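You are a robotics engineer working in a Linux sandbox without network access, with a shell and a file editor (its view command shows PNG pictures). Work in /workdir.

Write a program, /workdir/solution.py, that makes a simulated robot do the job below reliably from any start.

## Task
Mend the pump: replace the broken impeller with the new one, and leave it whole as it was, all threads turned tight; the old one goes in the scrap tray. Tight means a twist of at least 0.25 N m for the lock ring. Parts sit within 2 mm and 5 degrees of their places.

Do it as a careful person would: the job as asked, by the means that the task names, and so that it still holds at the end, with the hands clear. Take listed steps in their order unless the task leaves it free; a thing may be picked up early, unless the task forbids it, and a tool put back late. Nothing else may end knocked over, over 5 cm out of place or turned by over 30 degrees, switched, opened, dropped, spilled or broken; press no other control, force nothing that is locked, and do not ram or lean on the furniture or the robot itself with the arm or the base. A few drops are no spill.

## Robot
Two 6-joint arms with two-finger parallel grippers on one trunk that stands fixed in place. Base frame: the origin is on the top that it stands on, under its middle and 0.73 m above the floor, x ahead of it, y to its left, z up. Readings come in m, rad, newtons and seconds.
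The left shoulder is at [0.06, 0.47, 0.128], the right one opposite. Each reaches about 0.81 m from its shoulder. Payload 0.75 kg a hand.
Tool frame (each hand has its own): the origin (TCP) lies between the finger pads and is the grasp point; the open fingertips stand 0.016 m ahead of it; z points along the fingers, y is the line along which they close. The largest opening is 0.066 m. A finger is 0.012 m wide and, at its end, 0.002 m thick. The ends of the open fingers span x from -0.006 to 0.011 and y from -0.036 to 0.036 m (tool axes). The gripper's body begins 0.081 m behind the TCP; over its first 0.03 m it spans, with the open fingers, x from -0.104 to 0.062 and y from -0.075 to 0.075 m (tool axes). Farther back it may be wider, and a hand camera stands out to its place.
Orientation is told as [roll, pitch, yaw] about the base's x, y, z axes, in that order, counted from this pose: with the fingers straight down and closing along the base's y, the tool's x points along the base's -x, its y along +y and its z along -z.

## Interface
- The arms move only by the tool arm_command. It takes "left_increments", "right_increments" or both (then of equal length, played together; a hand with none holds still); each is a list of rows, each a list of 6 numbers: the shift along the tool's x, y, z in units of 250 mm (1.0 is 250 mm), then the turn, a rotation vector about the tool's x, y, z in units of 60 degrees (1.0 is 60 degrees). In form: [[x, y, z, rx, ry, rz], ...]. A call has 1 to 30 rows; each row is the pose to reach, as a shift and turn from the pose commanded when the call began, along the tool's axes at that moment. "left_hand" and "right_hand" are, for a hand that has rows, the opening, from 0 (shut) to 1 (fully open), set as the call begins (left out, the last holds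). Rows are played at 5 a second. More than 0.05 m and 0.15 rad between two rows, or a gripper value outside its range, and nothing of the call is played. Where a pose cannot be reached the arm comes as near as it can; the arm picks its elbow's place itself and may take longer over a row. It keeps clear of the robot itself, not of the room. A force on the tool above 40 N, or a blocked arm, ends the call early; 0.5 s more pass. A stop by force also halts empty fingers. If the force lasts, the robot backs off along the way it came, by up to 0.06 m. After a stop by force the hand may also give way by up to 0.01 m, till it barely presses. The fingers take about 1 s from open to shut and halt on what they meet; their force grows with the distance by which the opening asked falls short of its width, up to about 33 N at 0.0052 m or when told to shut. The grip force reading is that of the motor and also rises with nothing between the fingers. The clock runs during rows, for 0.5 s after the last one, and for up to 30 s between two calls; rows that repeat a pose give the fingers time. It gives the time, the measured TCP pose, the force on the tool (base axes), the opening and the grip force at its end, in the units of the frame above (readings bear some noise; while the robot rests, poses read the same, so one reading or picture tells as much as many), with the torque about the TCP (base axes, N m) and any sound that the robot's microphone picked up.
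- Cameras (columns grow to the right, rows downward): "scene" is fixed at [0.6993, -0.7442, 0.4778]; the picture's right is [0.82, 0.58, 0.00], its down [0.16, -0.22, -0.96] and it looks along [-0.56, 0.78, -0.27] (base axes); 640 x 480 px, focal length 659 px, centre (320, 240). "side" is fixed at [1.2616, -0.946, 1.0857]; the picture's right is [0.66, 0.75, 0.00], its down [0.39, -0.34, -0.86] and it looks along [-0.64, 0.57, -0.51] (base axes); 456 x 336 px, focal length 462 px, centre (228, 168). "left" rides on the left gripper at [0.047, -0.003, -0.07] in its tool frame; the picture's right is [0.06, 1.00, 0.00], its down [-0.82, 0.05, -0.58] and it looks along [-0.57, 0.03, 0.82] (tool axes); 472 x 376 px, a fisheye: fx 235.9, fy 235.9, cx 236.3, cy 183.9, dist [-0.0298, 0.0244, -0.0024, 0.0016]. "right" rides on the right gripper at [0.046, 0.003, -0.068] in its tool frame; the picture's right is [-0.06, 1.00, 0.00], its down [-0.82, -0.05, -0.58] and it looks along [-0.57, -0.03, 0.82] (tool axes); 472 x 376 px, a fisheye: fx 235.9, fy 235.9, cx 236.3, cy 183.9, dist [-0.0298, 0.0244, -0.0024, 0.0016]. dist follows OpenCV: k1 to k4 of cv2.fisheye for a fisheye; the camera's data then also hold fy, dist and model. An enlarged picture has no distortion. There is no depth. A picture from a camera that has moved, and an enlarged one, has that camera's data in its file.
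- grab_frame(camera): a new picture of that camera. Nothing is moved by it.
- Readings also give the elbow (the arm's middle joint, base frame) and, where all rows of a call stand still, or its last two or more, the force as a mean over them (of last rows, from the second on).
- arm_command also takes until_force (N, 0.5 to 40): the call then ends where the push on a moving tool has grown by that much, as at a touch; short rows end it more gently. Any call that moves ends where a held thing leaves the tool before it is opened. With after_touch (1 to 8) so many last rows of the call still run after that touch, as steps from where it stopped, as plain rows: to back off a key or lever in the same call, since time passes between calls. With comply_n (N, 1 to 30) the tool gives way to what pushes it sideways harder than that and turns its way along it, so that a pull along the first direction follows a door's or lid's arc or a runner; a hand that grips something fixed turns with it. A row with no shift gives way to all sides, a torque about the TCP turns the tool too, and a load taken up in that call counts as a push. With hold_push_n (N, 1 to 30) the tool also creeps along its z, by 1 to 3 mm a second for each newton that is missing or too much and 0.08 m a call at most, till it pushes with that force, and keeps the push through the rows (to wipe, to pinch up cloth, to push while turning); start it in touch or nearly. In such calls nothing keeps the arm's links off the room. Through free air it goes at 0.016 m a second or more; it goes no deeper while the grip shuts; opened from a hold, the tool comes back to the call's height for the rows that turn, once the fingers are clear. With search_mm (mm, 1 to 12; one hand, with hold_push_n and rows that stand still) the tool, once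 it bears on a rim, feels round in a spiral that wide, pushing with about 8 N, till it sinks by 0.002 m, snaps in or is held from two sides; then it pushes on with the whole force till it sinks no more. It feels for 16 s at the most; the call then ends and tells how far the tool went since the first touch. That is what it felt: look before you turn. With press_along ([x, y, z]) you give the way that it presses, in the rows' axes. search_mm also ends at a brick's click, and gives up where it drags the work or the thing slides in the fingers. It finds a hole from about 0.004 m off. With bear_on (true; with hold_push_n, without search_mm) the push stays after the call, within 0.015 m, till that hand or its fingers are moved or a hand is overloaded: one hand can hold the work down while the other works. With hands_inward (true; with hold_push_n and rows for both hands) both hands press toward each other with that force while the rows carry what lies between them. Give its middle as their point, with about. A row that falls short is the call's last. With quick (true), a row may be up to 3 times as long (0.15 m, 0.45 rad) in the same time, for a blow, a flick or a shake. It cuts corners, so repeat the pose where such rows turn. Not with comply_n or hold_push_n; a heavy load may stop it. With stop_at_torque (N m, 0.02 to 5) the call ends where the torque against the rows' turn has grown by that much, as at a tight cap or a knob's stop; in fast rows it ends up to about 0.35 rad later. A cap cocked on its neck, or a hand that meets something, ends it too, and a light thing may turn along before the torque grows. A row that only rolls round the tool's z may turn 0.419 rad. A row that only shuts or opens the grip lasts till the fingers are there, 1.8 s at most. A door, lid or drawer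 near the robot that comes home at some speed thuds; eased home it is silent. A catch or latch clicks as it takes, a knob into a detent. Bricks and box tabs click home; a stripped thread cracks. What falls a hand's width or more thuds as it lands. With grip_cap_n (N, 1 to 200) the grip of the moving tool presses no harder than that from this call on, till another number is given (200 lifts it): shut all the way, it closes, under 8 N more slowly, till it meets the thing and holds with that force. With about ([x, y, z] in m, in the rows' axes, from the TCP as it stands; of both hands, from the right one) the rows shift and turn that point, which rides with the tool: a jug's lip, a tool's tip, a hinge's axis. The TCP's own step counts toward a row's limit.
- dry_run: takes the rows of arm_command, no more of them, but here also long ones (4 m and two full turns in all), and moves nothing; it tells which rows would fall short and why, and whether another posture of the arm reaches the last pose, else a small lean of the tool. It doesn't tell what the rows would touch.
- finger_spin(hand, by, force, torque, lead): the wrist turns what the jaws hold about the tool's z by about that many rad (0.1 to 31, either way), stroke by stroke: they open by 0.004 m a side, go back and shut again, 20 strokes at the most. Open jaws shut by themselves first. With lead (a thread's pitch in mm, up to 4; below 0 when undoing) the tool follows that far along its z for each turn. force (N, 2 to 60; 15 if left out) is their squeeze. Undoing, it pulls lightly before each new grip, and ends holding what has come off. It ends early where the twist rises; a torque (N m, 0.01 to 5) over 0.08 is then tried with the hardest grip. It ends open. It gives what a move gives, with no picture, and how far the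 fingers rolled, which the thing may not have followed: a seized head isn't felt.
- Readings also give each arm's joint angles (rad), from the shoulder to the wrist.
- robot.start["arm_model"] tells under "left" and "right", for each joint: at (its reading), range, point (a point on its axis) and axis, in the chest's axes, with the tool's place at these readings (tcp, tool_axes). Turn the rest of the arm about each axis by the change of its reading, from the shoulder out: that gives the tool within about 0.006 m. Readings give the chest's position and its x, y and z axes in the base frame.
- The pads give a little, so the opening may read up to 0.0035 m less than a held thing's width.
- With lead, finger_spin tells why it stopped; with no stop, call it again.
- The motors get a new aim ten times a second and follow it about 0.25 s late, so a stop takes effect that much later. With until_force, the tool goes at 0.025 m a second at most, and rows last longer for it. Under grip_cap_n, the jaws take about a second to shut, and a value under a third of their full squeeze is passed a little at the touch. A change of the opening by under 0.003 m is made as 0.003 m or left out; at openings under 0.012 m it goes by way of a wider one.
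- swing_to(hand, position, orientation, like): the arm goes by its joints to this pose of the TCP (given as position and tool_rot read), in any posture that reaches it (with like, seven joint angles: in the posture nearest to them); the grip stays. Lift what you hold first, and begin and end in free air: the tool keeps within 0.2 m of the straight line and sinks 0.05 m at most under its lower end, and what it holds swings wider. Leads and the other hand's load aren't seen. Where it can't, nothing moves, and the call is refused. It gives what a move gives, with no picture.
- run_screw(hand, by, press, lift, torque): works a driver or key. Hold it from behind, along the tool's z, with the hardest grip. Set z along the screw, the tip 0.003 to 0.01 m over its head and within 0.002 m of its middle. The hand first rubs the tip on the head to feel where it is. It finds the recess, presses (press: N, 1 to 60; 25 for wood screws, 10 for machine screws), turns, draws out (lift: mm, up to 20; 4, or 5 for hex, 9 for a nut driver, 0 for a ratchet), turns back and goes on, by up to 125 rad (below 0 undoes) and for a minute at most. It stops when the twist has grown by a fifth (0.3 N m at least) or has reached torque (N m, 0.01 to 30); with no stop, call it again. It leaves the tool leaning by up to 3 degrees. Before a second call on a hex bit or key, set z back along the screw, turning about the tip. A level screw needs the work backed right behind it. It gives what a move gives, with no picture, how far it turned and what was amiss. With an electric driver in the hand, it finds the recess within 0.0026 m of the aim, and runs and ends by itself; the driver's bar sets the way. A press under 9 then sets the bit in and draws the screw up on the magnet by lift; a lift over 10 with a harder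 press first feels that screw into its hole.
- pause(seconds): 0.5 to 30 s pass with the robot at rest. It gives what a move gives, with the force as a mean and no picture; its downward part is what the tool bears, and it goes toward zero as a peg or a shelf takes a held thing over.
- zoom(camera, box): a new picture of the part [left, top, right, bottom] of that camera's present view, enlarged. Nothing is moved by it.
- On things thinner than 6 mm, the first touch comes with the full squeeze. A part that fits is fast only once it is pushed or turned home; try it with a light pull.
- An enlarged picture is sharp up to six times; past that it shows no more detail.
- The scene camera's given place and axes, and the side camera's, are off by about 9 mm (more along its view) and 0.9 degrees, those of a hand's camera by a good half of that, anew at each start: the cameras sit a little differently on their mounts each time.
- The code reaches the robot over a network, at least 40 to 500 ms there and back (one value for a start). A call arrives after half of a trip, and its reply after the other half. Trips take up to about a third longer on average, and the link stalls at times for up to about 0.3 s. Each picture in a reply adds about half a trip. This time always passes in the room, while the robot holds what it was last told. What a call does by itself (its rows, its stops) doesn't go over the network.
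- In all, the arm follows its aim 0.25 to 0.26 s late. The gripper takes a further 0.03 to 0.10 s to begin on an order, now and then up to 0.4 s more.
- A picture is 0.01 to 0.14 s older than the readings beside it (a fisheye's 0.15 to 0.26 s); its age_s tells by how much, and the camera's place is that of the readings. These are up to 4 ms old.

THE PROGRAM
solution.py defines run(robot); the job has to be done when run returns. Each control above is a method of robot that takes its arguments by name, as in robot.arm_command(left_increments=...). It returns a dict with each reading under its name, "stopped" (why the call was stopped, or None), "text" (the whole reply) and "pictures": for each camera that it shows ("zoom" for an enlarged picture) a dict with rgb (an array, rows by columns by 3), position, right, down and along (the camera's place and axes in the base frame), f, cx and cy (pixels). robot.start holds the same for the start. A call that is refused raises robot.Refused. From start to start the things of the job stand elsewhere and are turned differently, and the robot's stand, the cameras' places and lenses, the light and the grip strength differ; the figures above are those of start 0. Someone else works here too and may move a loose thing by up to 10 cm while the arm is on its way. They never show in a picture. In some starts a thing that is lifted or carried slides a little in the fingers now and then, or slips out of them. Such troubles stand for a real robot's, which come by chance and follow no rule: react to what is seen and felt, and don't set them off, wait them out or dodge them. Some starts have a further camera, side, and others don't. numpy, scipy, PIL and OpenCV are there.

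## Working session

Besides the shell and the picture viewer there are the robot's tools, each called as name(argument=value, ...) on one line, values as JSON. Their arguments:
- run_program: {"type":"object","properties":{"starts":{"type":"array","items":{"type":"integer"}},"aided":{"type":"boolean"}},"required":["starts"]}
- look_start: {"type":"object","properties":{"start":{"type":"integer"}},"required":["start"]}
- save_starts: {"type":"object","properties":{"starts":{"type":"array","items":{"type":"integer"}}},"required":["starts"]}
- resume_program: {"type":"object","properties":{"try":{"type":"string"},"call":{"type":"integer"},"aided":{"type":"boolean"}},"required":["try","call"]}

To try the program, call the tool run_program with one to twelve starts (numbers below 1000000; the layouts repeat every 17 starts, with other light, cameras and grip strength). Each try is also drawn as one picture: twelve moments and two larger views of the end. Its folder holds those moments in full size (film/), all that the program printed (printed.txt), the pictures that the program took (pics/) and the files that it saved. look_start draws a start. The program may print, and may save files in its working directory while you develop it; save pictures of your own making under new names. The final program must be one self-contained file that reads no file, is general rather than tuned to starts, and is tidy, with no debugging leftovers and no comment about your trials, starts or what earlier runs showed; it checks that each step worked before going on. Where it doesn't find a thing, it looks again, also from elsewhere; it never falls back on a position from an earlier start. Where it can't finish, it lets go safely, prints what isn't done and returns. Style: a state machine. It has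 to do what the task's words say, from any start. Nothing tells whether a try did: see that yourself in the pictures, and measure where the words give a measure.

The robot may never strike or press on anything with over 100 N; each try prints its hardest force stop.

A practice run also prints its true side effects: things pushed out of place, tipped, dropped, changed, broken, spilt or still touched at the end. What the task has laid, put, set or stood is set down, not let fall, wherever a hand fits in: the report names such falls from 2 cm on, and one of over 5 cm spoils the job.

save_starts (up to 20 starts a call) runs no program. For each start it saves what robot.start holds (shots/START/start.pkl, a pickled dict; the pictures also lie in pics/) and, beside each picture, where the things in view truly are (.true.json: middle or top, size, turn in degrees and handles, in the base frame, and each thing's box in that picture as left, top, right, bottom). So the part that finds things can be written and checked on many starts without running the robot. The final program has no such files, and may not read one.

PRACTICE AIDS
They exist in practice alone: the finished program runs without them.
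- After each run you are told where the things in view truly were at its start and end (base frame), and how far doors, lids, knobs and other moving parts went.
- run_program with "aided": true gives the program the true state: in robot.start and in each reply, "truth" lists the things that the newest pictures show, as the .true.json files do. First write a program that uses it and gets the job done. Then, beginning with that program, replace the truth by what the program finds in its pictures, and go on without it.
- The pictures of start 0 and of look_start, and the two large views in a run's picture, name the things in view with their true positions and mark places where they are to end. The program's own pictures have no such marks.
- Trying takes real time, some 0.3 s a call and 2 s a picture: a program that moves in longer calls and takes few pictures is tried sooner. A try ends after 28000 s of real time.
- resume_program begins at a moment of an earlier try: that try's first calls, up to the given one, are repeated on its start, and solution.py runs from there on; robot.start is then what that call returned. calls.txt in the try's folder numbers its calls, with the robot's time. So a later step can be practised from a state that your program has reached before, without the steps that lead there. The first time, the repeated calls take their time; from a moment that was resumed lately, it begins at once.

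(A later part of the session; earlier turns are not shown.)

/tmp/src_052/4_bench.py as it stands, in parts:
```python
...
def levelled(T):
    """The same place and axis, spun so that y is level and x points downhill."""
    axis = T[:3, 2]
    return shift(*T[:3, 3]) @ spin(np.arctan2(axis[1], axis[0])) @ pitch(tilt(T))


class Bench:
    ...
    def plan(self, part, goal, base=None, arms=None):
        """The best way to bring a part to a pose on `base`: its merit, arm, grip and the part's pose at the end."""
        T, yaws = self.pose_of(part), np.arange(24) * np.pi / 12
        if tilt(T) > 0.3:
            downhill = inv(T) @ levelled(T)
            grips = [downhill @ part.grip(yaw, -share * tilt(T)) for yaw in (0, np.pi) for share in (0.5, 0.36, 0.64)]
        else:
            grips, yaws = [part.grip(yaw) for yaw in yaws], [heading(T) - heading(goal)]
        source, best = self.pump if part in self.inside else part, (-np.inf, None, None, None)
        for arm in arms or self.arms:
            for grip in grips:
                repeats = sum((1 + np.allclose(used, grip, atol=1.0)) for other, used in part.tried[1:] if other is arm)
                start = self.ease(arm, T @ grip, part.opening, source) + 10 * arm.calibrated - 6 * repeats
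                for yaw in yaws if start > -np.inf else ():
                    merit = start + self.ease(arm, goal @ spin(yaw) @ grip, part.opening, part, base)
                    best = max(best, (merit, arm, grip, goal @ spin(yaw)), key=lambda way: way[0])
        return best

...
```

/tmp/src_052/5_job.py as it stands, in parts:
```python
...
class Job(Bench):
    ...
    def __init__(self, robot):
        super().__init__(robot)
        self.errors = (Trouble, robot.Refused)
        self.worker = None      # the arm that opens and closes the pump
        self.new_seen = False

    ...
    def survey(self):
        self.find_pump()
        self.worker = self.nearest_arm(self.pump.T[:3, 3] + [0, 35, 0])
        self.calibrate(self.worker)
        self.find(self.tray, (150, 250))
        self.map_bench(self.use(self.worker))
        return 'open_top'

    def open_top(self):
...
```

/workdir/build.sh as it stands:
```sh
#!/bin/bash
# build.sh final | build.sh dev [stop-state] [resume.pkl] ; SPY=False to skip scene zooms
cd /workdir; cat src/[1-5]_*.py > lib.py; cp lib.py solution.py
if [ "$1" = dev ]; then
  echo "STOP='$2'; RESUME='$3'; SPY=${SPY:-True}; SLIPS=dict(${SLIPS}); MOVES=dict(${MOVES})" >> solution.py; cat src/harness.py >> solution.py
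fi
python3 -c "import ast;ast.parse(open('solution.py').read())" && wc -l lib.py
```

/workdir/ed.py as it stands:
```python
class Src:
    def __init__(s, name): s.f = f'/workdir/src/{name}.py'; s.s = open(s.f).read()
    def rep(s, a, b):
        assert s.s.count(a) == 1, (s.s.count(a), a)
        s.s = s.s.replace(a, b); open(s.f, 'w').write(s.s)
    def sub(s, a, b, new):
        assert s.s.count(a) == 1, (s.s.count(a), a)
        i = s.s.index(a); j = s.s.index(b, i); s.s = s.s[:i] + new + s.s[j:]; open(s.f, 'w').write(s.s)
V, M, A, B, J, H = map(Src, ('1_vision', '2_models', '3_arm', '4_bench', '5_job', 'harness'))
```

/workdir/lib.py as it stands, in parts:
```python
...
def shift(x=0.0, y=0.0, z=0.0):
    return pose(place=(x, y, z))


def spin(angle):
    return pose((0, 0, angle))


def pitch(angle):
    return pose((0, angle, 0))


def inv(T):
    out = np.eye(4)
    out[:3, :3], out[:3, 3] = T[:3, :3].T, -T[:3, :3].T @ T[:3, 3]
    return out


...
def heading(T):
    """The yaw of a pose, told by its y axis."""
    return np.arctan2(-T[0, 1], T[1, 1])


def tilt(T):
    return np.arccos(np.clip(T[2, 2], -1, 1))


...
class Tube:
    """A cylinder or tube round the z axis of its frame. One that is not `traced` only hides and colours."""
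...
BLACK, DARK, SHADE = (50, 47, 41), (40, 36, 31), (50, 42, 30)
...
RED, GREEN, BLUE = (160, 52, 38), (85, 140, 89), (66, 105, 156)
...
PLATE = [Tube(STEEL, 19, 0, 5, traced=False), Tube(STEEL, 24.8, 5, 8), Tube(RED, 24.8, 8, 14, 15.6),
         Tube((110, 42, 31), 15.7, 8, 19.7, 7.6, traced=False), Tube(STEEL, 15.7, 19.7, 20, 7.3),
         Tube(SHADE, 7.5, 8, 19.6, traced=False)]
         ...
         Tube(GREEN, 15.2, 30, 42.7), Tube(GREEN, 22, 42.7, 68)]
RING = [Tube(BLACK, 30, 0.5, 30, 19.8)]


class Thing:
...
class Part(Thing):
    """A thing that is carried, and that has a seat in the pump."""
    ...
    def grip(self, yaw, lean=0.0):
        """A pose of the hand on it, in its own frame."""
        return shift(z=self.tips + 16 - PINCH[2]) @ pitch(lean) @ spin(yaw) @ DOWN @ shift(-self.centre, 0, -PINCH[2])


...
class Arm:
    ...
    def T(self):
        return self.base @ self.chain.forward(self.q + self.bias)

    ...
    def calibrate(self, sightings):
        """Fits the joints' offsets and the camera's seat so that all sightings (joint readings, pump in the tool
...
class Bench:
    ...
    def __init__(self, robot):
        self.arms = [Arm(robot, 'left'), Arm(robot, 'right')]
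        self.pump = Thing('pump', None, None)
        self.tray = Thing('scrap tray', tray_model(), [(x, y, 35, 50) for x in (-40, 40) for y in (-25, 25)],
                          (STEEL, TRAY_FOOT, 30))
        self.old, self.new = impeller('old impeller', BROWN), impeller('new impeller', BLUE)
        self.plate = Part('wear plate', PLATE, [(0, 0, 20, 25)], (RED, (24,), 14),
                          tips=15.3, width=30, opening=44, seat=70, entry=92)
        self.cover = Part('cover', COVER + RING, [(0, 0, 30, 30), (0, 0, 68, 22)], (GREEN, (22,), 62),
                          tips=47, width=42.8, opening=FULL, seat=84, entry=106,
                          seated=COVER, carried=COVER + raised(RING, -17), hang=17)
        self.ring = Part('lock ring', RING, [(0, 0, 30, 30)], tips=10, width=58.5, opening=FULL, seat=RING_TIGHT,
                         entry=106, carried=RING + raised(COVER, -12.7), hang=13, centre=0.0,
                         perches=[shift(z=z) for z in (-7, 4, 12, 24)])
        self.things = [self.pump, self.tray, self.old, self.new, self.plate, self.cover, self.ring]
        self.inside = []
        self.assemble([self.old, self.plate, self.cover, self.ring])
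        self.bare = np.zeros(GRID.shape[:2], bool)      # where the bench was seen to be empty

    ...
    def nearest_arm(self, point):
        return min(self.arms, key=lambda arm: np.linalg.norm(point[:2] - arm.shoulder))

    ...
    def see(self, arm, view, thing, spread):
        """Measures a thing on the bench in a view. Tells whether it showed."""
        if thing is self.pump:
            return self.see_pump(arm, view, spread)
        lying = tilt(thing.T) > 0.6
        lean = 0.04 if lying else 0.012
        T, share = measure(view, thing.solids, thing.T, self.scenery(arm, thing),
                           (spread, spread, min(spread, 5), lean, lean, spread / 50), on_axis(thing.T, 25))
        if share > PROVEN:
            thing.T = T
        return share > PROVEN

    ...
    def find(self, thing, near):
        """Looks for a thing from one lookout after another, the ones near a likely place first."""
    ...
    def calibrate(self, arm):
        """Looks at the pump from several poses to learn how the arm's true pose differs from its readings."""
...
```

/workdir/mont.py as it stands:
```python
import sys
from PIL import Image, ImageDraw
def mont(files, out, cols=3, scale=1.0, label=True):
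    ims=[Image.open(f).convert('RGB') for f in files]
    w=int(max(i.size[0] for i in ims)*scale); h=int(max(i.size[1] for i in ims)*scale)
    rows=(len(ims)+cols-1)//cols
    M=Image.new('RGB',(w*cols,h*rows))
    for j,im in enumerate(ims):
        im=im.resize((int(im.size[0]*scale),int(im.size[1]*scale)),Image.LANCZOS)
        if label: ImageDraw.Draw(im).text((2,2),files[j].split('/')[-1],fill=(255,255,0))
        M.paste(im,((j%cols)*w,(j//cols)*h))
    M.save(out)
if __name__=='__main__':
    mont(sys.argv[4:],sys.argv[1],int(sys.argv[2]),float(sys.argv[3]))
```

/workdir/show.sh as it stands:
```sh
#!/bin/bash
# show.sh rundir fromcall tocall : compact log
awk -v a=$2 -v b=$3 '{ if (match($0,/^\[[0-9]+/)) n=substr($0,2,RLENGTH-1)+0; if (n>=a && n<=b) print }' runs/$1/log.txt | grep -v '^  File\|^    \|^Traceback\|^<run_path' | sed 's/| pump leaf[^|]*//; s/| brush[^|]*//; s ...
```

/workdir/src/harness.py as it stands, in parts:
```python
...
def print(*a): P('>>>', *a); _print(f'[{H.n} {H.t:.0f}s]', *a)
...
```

run_program(starts=[326,333,335,341], aided=true)

```text
start 326: the program ran to its end; ended at 988 s after 496 calls; force stops 0; side effects: none; picture: runs/053_start326/film.png
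truly, at the start (base frame, m): new impeller middle [0.111, -0.175, 0.041], turned -3.0 degrees; pump cover middle [0.135, 0.0, 0.105], turned 90.0 degrees; slip ring middle [0.135, 0.0, 0.09], turned 90.0 degrees; lock ring middle [0.135, 0.0, 0.082], turned 90.0 degrees; inlet strainer middle [0.135, 0.0, 0.133], turned 90.0 degrees; scrap tray top [0.032, 0.176, 0.004], turned 86.0 degrees; pump body middle [0.135, 0.0, 0.038], turned 90.0 degrees; pump parts board middle [0.082, -0.232, 0.019], turned 92.0 degrees; scrap tray middle [0.032, 0.176, 0.018], turned 86.0 degrees
truly, at the end (base frame, m): new impeller middle [0.135, 0.0, 0.056], turned -2.0 degrees; pump cover middle [0.135, 0.001, 0.105], turned 89.0 degrees; slip ring middle [0.135, 0.0, 0.09], turned 88.0 degrees; lock ring middle [0.135, 0.0, 0.082], turned 143.0 degrees; inlet strainer middle [0.135, 0.001, 0.133], turned 89.0 degrees; broken impeller middle [0.035, 0.193, 0.036], turned 8.0 degrees; scrap tray top [0.032, 0.176, 0.004], turned 86.0 degrees; pump parts board middle [0.083, -0.232, 0.019], turned 92.0 degrees; scrap tray middle [0.032, 0.176, 0.018], turned 86.0 degrees
[133 275s] open_top: the lock ring slipped out of the fingers
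[187 380s] remove_plate: there is no empty place for the wear plate
[195 395s] letting go: there is no empty place for the wear plate
[496 988s] The pump is mended.
[496 988s] end cpu 86

start 333: the program ran to its end; ended at 1206 s after 586 calls; force stops 0; side effects: none; picture: runs/053_start333/film.png
truly, at the start (base frame, m): new impeller middle [0.162, -0.207, 0.041], turned 111.0 degrees; pump cover middle [0.185, 0.0, 0.105], turned 90.0 degrees; lock ring middle [0.185, 0.0, 0.082], turned 90.0 degrees; inlet strainer middle [0.185, 0.0, 0.133], turned 90.0 degrees; scrap tray top [0.148, 0.263, 0.004], turned 79.0 degrees; pump body middle [0.185, 0.0, 0.038], turned 90.0 degrees; pump parts board middle [0.107, -0.233, 0.019], turned 91.0 degrees; scrap tray middle [0.148, 0.263, 0.018], turned 79.0 degrees
truly, at the end (base frame, m): new impeller middle [0.185, 0.0, 0.056], turned 111.0 degrees; pump cover middle [0.185, 0.001, 0.105], turned 89.0 degrees; slip ring middle [0.185, 0.001, 0.09], turned 86.0 degrees; lock ring middle [0.185, 0.0, 0.082], turned 77.0 degrees; inlet strainer middle [0.185, 0.001, 0.133], turned 89.0 degrees; broken impeller middle [0.146, 0.265, 0.036], turned 91.0 degrees; scrap tray top [0.148, 0.263, 0.004], turned 79.0 degrees; scrap tray middle [0.148, 0.263, 0.018], turned 79.0 degrees; pump parts board middle [0.108, -0.233, 0.019], turned 91.0 degrees
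[160 316s] remove_plate: there is no empty place for the wear plate
[168 331s] letting go: there is no empty place for the wear plate
[321 648s] fit_plate: the wear plate is not where it was
[354 724s] fit_plate: the wear plate is not where it was
[386 797s] fit_plate: the wear plate is not where it was
[586 1206s] The pump is mended.
[586 1206s] end cpu 114

start 335: the program ran to its end; ended at 1219 s after 522 calls; force stops 1, the hardest at 40 N; side effects: none; picture: runs/053_start335/film.png
truly, at the start (base frame, m): new impeller middle [0.106, -0.208, 0.041], turned -41.0 degrees; pump cover middle [0.135, 0.0, 0.105], turned 90.0 degrees; slip ring middle [0.135, 0.0, 0.09], turned 90.0 degrees; lock ring middle [0.135, 0.0, 0.082], turned 90.0 degrees; inlet strainer middle [0.135, 0.0, 0.133], turned 90.0 degrees; scrap tray top [0.09, 0.206, 0.004], turned 72.0 degrees; pump body middle [0.135, 0.0, 0.038], turned 90.0 degrees; pump parts board middle [0.084, -0.224, 0.019], turned 91.0 degrees; scrap tray middle [0.09, 0.206, 0.018], turned 72.0 degrees
truly, at the end (base frame, m): new impeller middle [0.135, 0.001, 0.056], turned -41.0 degrees; wear plate middle [0.214, -0.357, 0.016], turned 37.0 degrees; sealing ring middle [0.214, -0.357, 0.017], turned 37.0 degrees; pump cover middle [0.204, -0.41, 0.021], turned 88.0 degrees; lock ring middle [0.204, -0.411, 0.015], turned -100.0 degrees; inlet strainer middle [0.204, -0.41, 0.049], turned 88.0 degrees; broken impeller middle [0.09, 0.209, 0.036], turned 90.0 degrees; scrap tray top [0.09, 0.206, 0.004], turned 72.0 degrees; pump parts board middle [0.084, -0.224, 0.019], turned 91.0 degrees; scrap tray middle [0.09, 0.206, 0.018], turned 72.0 degrees; pump body middle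 [0.135, 0.0, 0.038], turned 90.0 degrees
[165 361s] remove_plate: there is no empty place for the wear plate
[173 378s] letting go: there is no empty place for the wear plate
[222 498s] letting go: the right arm was stopped: stopped in row 8 (right hand): the force on the tool passed its limit at 40 N (the readings are from after the stop); the commanded pose is now the measured one
[325 723s] fit_plate: the wear plate is not where it was
[357 803s] fit_plate: the wear plate is not where it was
[389 884s] fit_plate: the wear plate is not where it was
[421 964s] fit_plate: the wear plate is not where it was
[455 1050s] fit_plate: the wear plate is not where it was
[487 1130s] fit_plate: the wear plate is not where it was
[519 1210s] fit_plate: the wear plate is not where it was
[522 1218s] Not done: the wear plate, cover and lock ring are not back.
[522 1218s] end cpu 122

start 341: the program ran to its end; ended at 944 s after 429 calls; force stops 0; side effects: none; picture: runs/053_start341/film.png
truly, at the start (base frame, m): new impeller middle [0.213, -0.203, 0.041], turned -171.0 degrees; pump cover middle [0.185, 0.0, 0.105], turned 90.0 degrees; slip ring middle [0.185, 0.0, 0.09], turned 90.0 degrees; lock ring middle [0.185, 0.0, 0.082], turned 90.0 degrees; inlet strainer middle [0.185, 0.0, 0.133], turned 90.0 degrees; scrap tray top [0.175, 0.294, 0.004], turned 90.0 degrees; scrap tray middle [0.175, 0.294, 0.018], turned 90.0 degrees; pump body middle [0.185, 0.0, 0.038], turned 90.0 degrees
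truly, at the end (base frame, m): new impeller middle [0.185, 0.001, 0.056], turned -172.0 degrees; pump cover middle [0.185, 0.001, 0.105], turned 90.0 degrees; slip ring middle [0.185, 0.001, 0.09], turned 90.0 degrees; lock ring middle [0.185, 0.0, 0.082], turned 75.0 degrees; inlet strainer middle [0.185, 0.001, 0.133], turned 90.0 degrees; broken impeller middle [0.173, 0.297, 0.036], turned 89.0 degrees; scrap tray top [0.175, 0.294, 0.004], turned 90.0 degrees; scrap tray middle [0.175, 0.294, 0.018], turned 90.0 degrees; pump parts board middle [0.078, -0.234, 0.019], turned 92.0 degrees
[429 944s] The pump is mended.
[429 944s] end cpu 64
```

```bash
cd /workdir; ls runs/053_start335/map*; ./show.sh 053_start335 160 326 210 | grep -v "patches\|colour\|see_inside\|settled\|Traceback\|^$\|step miss" | sed 's/body .*| wear plat/wear plat/; s/| sealing.*//' | cut -c1-140 | awk 'NR<=14 || /\[(29|30|31|32)[0-9] /' | head -50; python3 - <<'E'
from PIL import Image
import glob
fs=sorted(glob.glob('/workdir/runs/053_start335/map*.png'))+sorted(glob.glob('/workdir/runs/053_start333/map*.png'))[:1]
s=sorted(glob.glob('/workdir/runs/053_start335/s0*trouble.jpg'))
W=Image.new('RGB',(1500,700))
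for i,f in enumerate(fs[:3]): W.paste(Image.open(f).convert('RGB'),(i*500,0))
m=sorted(glob.glob('/workdir/runs/053_start335/m03[12]*.jpg'))
print([x.split('/')[-1] for x in m])
for i,f in enumerate(m[-4:-1]): W.paste(Image.open(f).resize((400,400)),(i*400,300))
W.save('/tmp/a.png')
E
```

```text
runs/053_start335/map173.png
runs/053_start335/map51.png
[162 357s] closed wear plate w 30.1 hold [1.1 0. 0.3]
[164 361s] see_load wear plate 0.68 d [ 0.6 0.1 -0.8 -0.1 1.3 0. ] [119.2 3.9 88.9] t2.2 y1
[165 361s] TRUTH picked wear plat [ 0 0 99] t1 
[165 361s] >>> remove_plate: there is no empty place for the wear plate
[166 361s] TRUTH trouble wear plat [ 0 0 99] t1 
[173 378s] >>> letting go: there is no empty place for the wear plate
[222 498s] STOP stopped in row 8 (right hand): the force on the tool passed its limit at 40 N (the readings are from after the stop); the co
[222 498s] >>> letting go: the right arm was stopped: stopped in row 8 (right hand): the force on the tool passed its limit at 40 N (the rea
[224 504s] ===== remove_plate cpu 42
[226 509s] see_pump pump 0.57 d [ 0.1 -0.3 -0. 0.1 -0.1 -0. ] [119.7 5.3 -0. ] t0.2 y1
[228 516s] see_pump pump 0.43 d [ 0.5 0.1 0.3 -0. 0. -0.1] [120. 5.2 0.3] t0.0 y1
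[228 516s] inspected wear plate False
[249 570s] identify wear plate 0.69 d [ 0.8 -1. 0.3 0.1 0. -0. ] [ 207. -356.1 0.5] t0.1 y-0
[249 570s] ===== scrap_old cpu 51
[290 654s] see new impeller 0.86 d [-0.3 0.3 -1.3 0.2 -0.1 -0. ] [ 94.6 -202.9 8.2] t0.2 y-0
[293 659s] see new impeller 0.82 d [-0.1 0.4 -0.2 0.1 -0.2 -0. ] [ 94.5 -202.4 8. ] t0.4 y-0
[295 663s] closed new impeller w 10.5 hold [-0.6 0. -0.1]
[297 666s] see_load new impeller 0.80 d [ 0.3 -0. -0.5 -0.3 -0.4 -0. ] [ 94.7 -201. 30.6] t0.9 y0
[298 666s] TRUTH picked wear plat [ 79 -357 16] t20 
[302 677s] see_load new impeller 0.81 d [ 0.1 -0. -0.2 0.2 -0. 0. ] [120. 4.3 70.2] t1.1 y0
[302 677s] see_pump pump 0.65 d [-0.7 0.8 0.2 0.2 -0.2 0.2] [119.4 5.2 0.2] t0.3 y1
[304 680s] see_load new impeller 0.81 d [ 0.2 0. -0.2 0.3 0. 0. ] [119.6 4.2 54.7] t0.5 y0
[304 680s] see_pump pump 0.64 d [ 0.5 0. 0.4 0.3 -0. 0. ] [119.6 5.3 0.4] t0.3 y1
[315 706s] lowered new impeller rest 0.1 xy [-0.1 0.8] f [0.6, 2.3, 7.7]
[319 712s] TRUTH released wear plat [ 79 -357 16] t20 
[321 715s] see_pump pump 0.72 d [ 0.3 -0.1 0.2 0.3 -0.1 -0.2] [120. 5.2 0.2] t0.3 y1
[321 715s] inspected new impeller (array([0.3, 0.2, 0.3]), (1.0))
[321 715s] ===== fit_plate cpu 60
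[321 715s] plan wear plate ('right', (45.1), '[ 207.8 -353.3 31.8] t179.9 y75', '[120.7 7.7 101.5] t179.7 y75')
[324 723s] see wear plate 0.45 d [-1.4 0.5 4.5 0. -0. 0. ] [ 205.6 -355.6 4.9] t0.1 y0
[325 723s] see wear plate 0.47 d [-1.2 0.8 3.8 0. -0. -2.1] [ 205.8 -355.3 4.3] t0.1 y-2
[325 723s] >>> fit_plate: the wear plate is not where it was
[326 723s] TRUTH trouble wear plat [ 79 -357 16] t20 
['m0321_69_see_pump.jpg', 'm0321_70_see_inside.jpg', 'm0321_71_see_inside.jpg', 'm0324_72_see.jpg', 'm0325_73_see.jpg']
```

View /tmp/a.png

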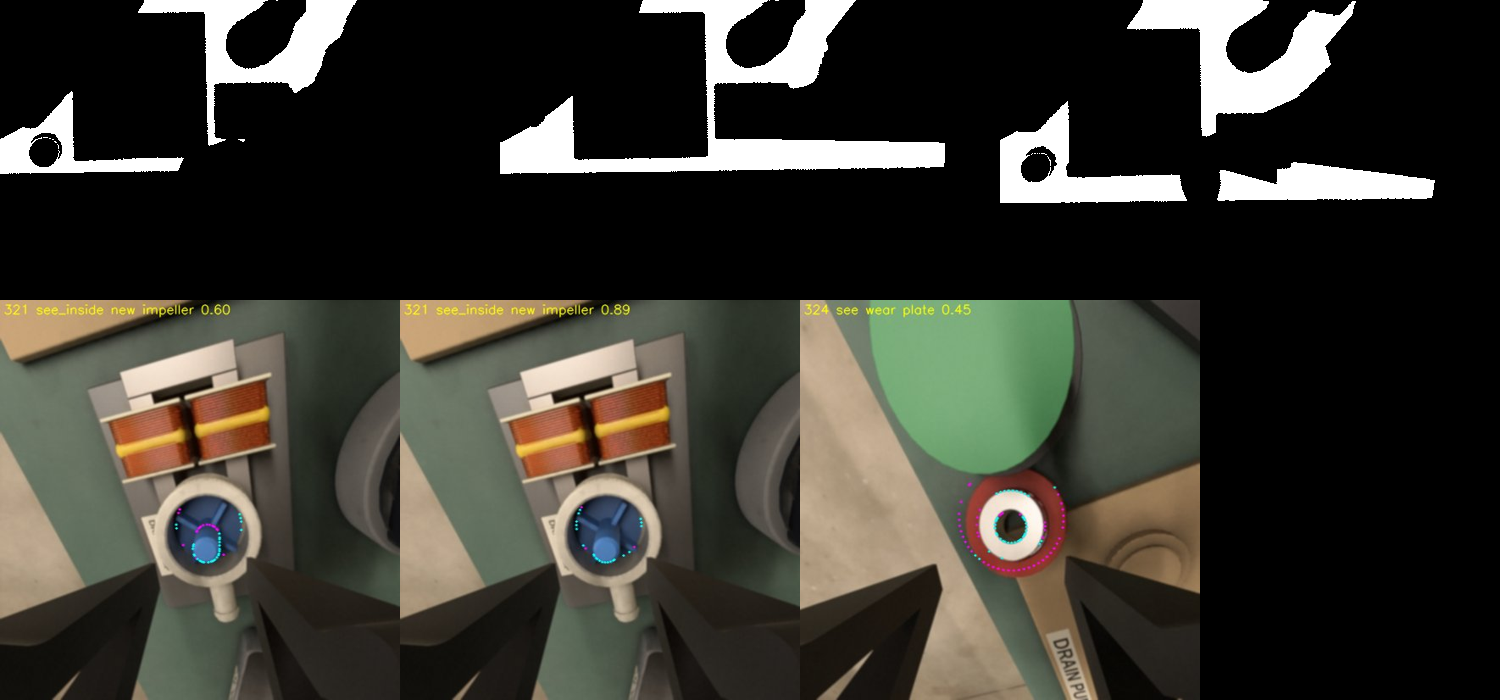

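```bash
cd /workdir && python3 - <<'E'
from ed import *
J.rep("""        self.worker = self.nearest_arm(self.pump.T[:3, 3] + [0, 35, 0])
        self.calibrate(self.worker)
        self.find(self.tray, (150, 250))
""","""        self.find(self.tray, (150, 250))
        self.worker = self.nearest_arm(0.72 * self.pump.T[:3, 3] + 0.28 * self.tray.T[:3, 3])
        self.calibrate(self.worker)
""")
J.rep("# the arm that opens and closes the pump","# the arm that opens and closes the pump, by preference on the tray's roomier side")
B.rep("""        lying = tilt(thing.T) > 0.6
        lean = 0.04 if lying else 0.012
""","""        lean = 0.15 if spread > 10 else 0.04 if tilt(thing.T) > 0.1 else 0.012
""")
B.rep("""        self.plate = Part('wear plate', PLATE, [(0, 0, 20, 25)], (RED, (24,), 14),
""","""        self.plate = Part('wear plate', PLATE, [(0, 0, 20, 25)], (RED, (24,), 14), FLAT_OR_PROPPED,
""")
M.rep("""RING = [Tube""","""FLAT_OR_PROPPED = [np.eye(4)] + [spin(a) @ shift(z=5) @ pitch(0.3) @ spin(-a) for a in np.arange(8) * np.pi / 4]
RING = [Tube""")
M.rep("""FLAT_OR_PROPPED = [np.eye(4)] + [spin(a) @ shift(z=5) @ pitch(0.3) @ spin(-a) for a in np.arange(8) * np.pi / 4]
RING = [Tube(BLACK, 30, 0.5, 30, 19.8)]
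""","""RING = [Tube(BLACK, 30, 0.5, 30, 19.8)]
FLAT_OR_PROPPED = [np.eye(4)] + [spin(a) @ shift(z=5) @ pitch(0.3) @ spin(-a) for a in np.arange(8) * np.pi / 4]
""")
E
grep -n "self.worker" src/5_job.py | head -4; ./build.sh dev fit_top /workdir/runs/053_start335/state_remove_plate_224.pkl
```

```text
30:        self.worker = None      # the arm that opens and closes the pump, by preference on the tray's roomier side
41:                if self.worker and self.pump.T is None:
100:        arm, top = self.use(self.worker), self.pump.top
224:        arm = self.worker
1622 lib.py
```

resume_program(try="053_start335", call=224, aided=true)

```text
start 335: the program ran to its end; ended at 813 s after 149 calls; force stops 1, the hardest at 40 N; side effects: none; picture: runs/054_start335/film.png
truly, at the start (base frame, m): new impeller middle [0.106, -0.208, 0.041], turned -41.0 degrees; pump cover middle [0.135, 0.0, 0.105], turned 90.0 degrees; slip ring middle [0.135, 0.0, 0.09], turned 90.0 degrees; lock ring middle [0.135, 0.0, 0.082], turned 90.0 degrees; inlet strainer middle [0.135, 0.0, 0.133], turned 90.0 degrees; scrap tray top [0.09, 0.206, 0.004], turned 72.0 degrees; pump body middle [0.135, 0.0, 0.038], turned 90.0 degrees; pump parts board middle [0.084, -0.224, 0.019], turned 91.0 degrees; scrap tray middle [0.09, 0.206, 0.018], turned 72.0 degrees
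truly, at the end (base frame, m): new impeller middle [0.135, 0.0, 0.056], turned -41.0 degrees; wear plate middle [0.214, -0.357, 0.016], turned 37.0 degrees; sealing ring middle [0.214, -0.357, 0.017], turned 37.0 degrees; pump cover middle [0.204, -0.41, 0.021], turned 88.0 degrees; lock ring middle [0.204, -0.411, 0.015], turned -100.0 degrees; inlet strainer middle [0.204, -0.41, 0.049], turned 88.0 degrees; broken impeller middle [0.09, 0.209, 0.036], turned 93.0 degrees; scrap tray top [0.09, 0.206, 0.004], turned 72.0 degrees; scrap tray middle [0.09, 0.206, 0.018], turned 72.0 degrees; pump parts board middle [0.084, -0.224, 0.019], turned 91.0 degrees; pump body middle [0.135, 0.0, 0.038], turned 90.0 degrees
[330 738s] fit_plate: the wear plate is out of reach
[337 750s] fit_plate: the wear plate is out of reach
[344 763s] fit_plate: the wear plate is out of reach
[351 775s] fit_plate: the wear plate is out of reach
[358 787s] fit_plate: the wear plate is out of reach
[365 799s] fit_plate: the wear plate is out of reach
[372 811s] fit_plate: the wear plate is out of reach
[373 811s] Not done: the wear plate, cover and lock ring are not back.
[373 811s] end cpu 31
```

```bash
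cd /workdir && grep "identify wear\|plan wear" runs/054_start335/log.txt | sed 's/  */ /g' | cut -c1-130 | head -7
```

```text
[250 572s] identify wear plate 0.90 d [ 1.3 0.3 -6.1 0.1 0.3 4.9] [ 206.9 -350.4 -0.4] t17.3 y5
[250 572s] identify wear plate 0.73 d [-0.8 0. 1.2 0.1 -0.1 -6. ] [ 202.5 -352.5 5.9] t17.2 y-7
[250 572s] identify wear plate 0.66 d [ 0.3 -0.1 -0.3 0. 0. 0. ] [ 207.2 -356.3 -0.1] t0.0 y0
[250 572s] identify wear plate 0.72 d [ 1. -0.1 -3. 0. 0. 1.7] [ 210.7 -352.5 3.3] t17.2 y3
[323 721s] plan wear plate None
[330 738s] plan wear plate None
[330 738s] plan wear plate None
```

```bash
cd /workdir && python3 - <<'E'
from ed import *
B.sub("""        if tilt(T) > 0.3:
""","""        source, best = self.pump""","""        grips = [part.grip(yaw) for yaw in yaws] if tilt(T) < 0.45 else []
        if tilt(T) > 0.25:      # across the slope, with the lean shared between taking and putting
            downhill = inv(T) @ levelled(T)
            grips += [downhill @ part.grip(yaw, -share * tilt(T)) for yaw in (0, np.pi) for share in (0.5, 0.36, 0.64)]
        else:
            yaws = [heading(T) - heading(goal)]
""")
E
sed -n '/def plan/,/return best/p' src/4_bench.py; ls runs/054_start335/*.pkl | head -12; ./build.sh dev fit_top /workdir/runs/054_start335/state_fit_plate_323.pkl
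```

```text
    def plan(self, part, goal, base=None, arms=None):
        """The best way to bring a part to a pose on `base`: its merit, arm, grip and the part's pose at the end."""
        T, yaws = self.pose_of(part), np.arange(24) * np.pi / 12
        grips = [part.grip(yaw) for yaw in yaws] if tilt(T) < 0.45 else []
        if tilt(T) > 0.25:      # across the slope, with the lean shared between taking and putting
            downhill = inv(T) @ levelled(T)
            grips += [downhill @ part.grip(yaw, -share * tilt(T)) for yaw in (0, np.pi) for share in (0.5, 0.36, 0.64)]
        else:
            yaws = [heading(T) - heading(goal)]
        source, best = self.pump if part in self.inside else part, (-np.inf, None, None, None)
        for arm in arms or self.arms:
            for grip in grips:
                repeats = sum((1 + np.allclose(used, grip, atol=1.0)) for other, used in part.tried[1:] if other is arm)
                start = self.ease(arm, T @ grip, part.opening, source) + 10 * arm.calibrated - 6 * repeats
                for yaw in yaws if start > -np.inf else ():
                    merit = start + self.ease(arm, goal @ spin(yaw) @ grip, part.opening, part, base)
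                    best = max(best, (merit, arm, grip, goal @ spin(yaw)), key=lambda way: way[0])
        return best
runs/054_start335/state_fit_new_278.pkl
runs/054_start335/state_fit_plate_323.pkl
runs/054_start335/state_fit_plate_331.pkl
runs/054_start335/state_fit_plate_338.pkl
runs/054_start335/state_fit_plate_345.pkl
runs/054_start335/state_fit_plate_352.pkl
runs/054_start335/state_fit_plate_359.pkl
runs/054_start335/state_fit_plate_366.pkl
runs/054_start335/state_remove_plate_225.pkl
runs/054_start335/state_scrap_old_250.pkl
1623 lib.py
```

resume_program(try="054_start335", call=323, aided=true)

```text
start 335: the program ran to its end; ended at 826 s after 52 calls; force stops 1, the hardest at 42 N; side effects: none; picture: runs/055_start335/film.png
truly, at the start (base frame, m): new impeller middle [0.106, -0.208, 0.041], turned -41.0 degrees; pump cover middle [0.135, 0.0, 0.105], turned 90.0 degrees; slip ring middle [0.135, 0.0, 0.09], turned 90.0 degrees; lock ring middle [0.135, 0.0, 0.082], turned 90.0 degrees; inlet strainer middle [0.135, 0.0, 0.133], turned 90.0 degrees; scrap tray top [0.09, 0.206, 0.004], turned 72.0 degrees; pump body middle [0.135, 0.0, 0.038], turned 90.0 degrees; pump parts board middle [0.084, -0.224, 0.019], turned 91.0 degrees; scrap tray middle [0.09, 0.206, 0.018], turned 72.0 degrees
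truly, at the end (base frame, m): new impeller middle [0.135, 0.0, 0.056], turned -41.0 degrees; wear plate middle [0.135, 0.001, 0.08], turned 6.0 degrees; sealing ring middle [0.136, 0.001, 0.081], turned 7.0 degrees; lock ring middle [0.204, -0.411, 0.015], turned -100.0 degrees; inlet strainer middle [0.204, -0.41, 0.049], turned 88.0 degrees; broken impeller middle [0.09, 0.209, 0.036], turned 91.0 degrees; scrap tray top [0.09, 0.206, 0.004], turned 72.0 degrees; pump body middle [0.135, 0.0, 0.038], turned 90.0 degrees; scrap tray middle [0.09, 0.206, 0.018], turned 72.0 degrees; pump parts board middle [0.085, -0.224, 0.019], turned 91.0 degrees; pump leaflet middle [-0.231, -0.043, 0.133], turned 88.0 degrees
[336 745s] fit_plate: the right arm was stopped: stopped in row 4 (right hand): the force on the tool passed its limit at 42 N (the readings are from after the stop); the commanded pose is now the measured one
[375 825s] end cpu 7
```

```bash
cd /workdir; ./show.sh 055_start335 320 375 200 | grep -v "patches\|colour\|see_inside\|Traceback\|^$\|step miss" | sed 's/body .*| wear plat/wear plat/; s/| sealing.*//' | cut -c1-130 | head -24; python3 mont.py /tmp/a.png 3 0.8 $(ls runs/055_start335/m033[0-6]*.jpg | tail -1) $(ls runs/055_start335/s03*trouble.jpg | head -1) $(ls runs/055_start335/s03*picked.jpg | head -1)
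```

```text
[324 0s] ===== fit_plate cpu 1
[324 0s] plan wear plate ('right', (27.9), '[ 209.1 -357.1 30.2] t162.7 y66', '[120.5 7.9 101.4] t179.7 y76')
[328 731s] see wear plate 0.71 d [-4.3 2.3 3.6 0.3 0.3 1.2] [ 202.3 -348. 3.2] t17.7 y6
[330 734s] see wear plate 0.86 d [-0.1 0.5 0.1 0.3 0.1 0.1] [ 202.2 -347.4 3.3] t18.1 y6
[331 737s] settled [-0.8 1. -0.4]
[333 739s] see wear plate 1.00 d [ 0.1 -0. 0. -0. -0.2 -0. ] [ 202.4 -347.4 3.4] t18.1 y6
[336 745s] STOP stopped in row 4 (right hand): the force on the tool passed its limit at 42 N (the readings are from after the sto
[336 745s] >>> fit_plate: the right arm was stopped: stopped in row 4 (right hand): the force on the tool passed its limit at 42 N
[337 745s] TRUTH trouble wear plat [ 82 -357 17] t13 
[339 751s] ===== fit_plate cpu 2
[339 751s] plan wear plate ('right', (32.9), '[ 203. -351.8 34. ] t173.5 y98', '[120.9 10.2 100.6] t168.7 y78')
[342 756s] see wear plate 0.86 d [ 4.1 -0.9 0.9 -0.1 1.2 3.7] [ 205.5 -348.5 4.3] t18.3 y9
[344 759s] see wear plate 0.86 d [ 0.3 0.4 0.8 -0.4 1.5 1.2] [ 205. -348.3 5.1] t18.3 y10
[345 761s] settled [-1. -0.8 -0. ]
[347 764s] see wear plate 0.92 d [ 0.2 0. 0.1 -0.2 0.8 0.2] [ 204.8 -348.3 5.2] t18.5 y10
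[349 767s] closed wear plate w 29.4 hold [-0.6 0. -0. ]
[351 770s] see_load wear plate 0.68 d [ 0.4 -0.3 -0.4 -0.2 2.1 -0. ] [ 205.8 -350. 26.4] t16.3 y10
[354 781s] see_load wear plate 0.74 d [ 0.1 0.1 -0.2 -0.2 0. -0. ] [122.1 3.5 100.9] t0.8 y-14
[354 781s] see_pump pump 0.66 d [-0.3 0.3 0.3 -0.1 -0. 0. ] [119.6 5.2 0.3] t0.1 y1
[356 785s] see_load wear plate 0.78 d [ 0. 0. -0. -0. 0.1 -0. ] [120. 5.9 92.1] t0.4 y-14
[356 785s] see_pump pump 0.65 d [ 0. -0.1 0. -0.2 0. -0. ] [119.6 5. 0. ] t0.2 y1
[361 795s] settled [-1. -0.8 0.4]
[367 809s] lowered wear plate rest 1.5 xy [-0.2 0.1] f [-0.2, -7.3, 9.1]
[368 816s] stirred 2.0 1.5 -> 1.6 xy [0.1 0.1] f [0.8, 5.7, 8.8]ls: cannot access 'runs/055_start335/s03*picked.jpg': No such file or directory
```

View /tmp/a.png

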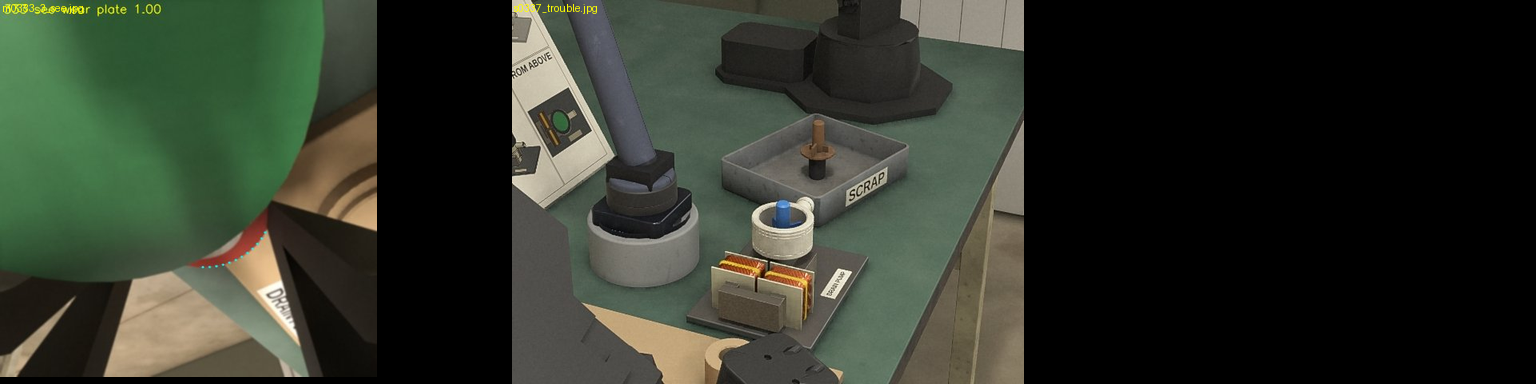

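```bash
cd /workdir && rm -rf /tmp/src_056 && cp -r src /tmp/src_056 && ./build.sh dev
```

```text
1623 lib.py
```

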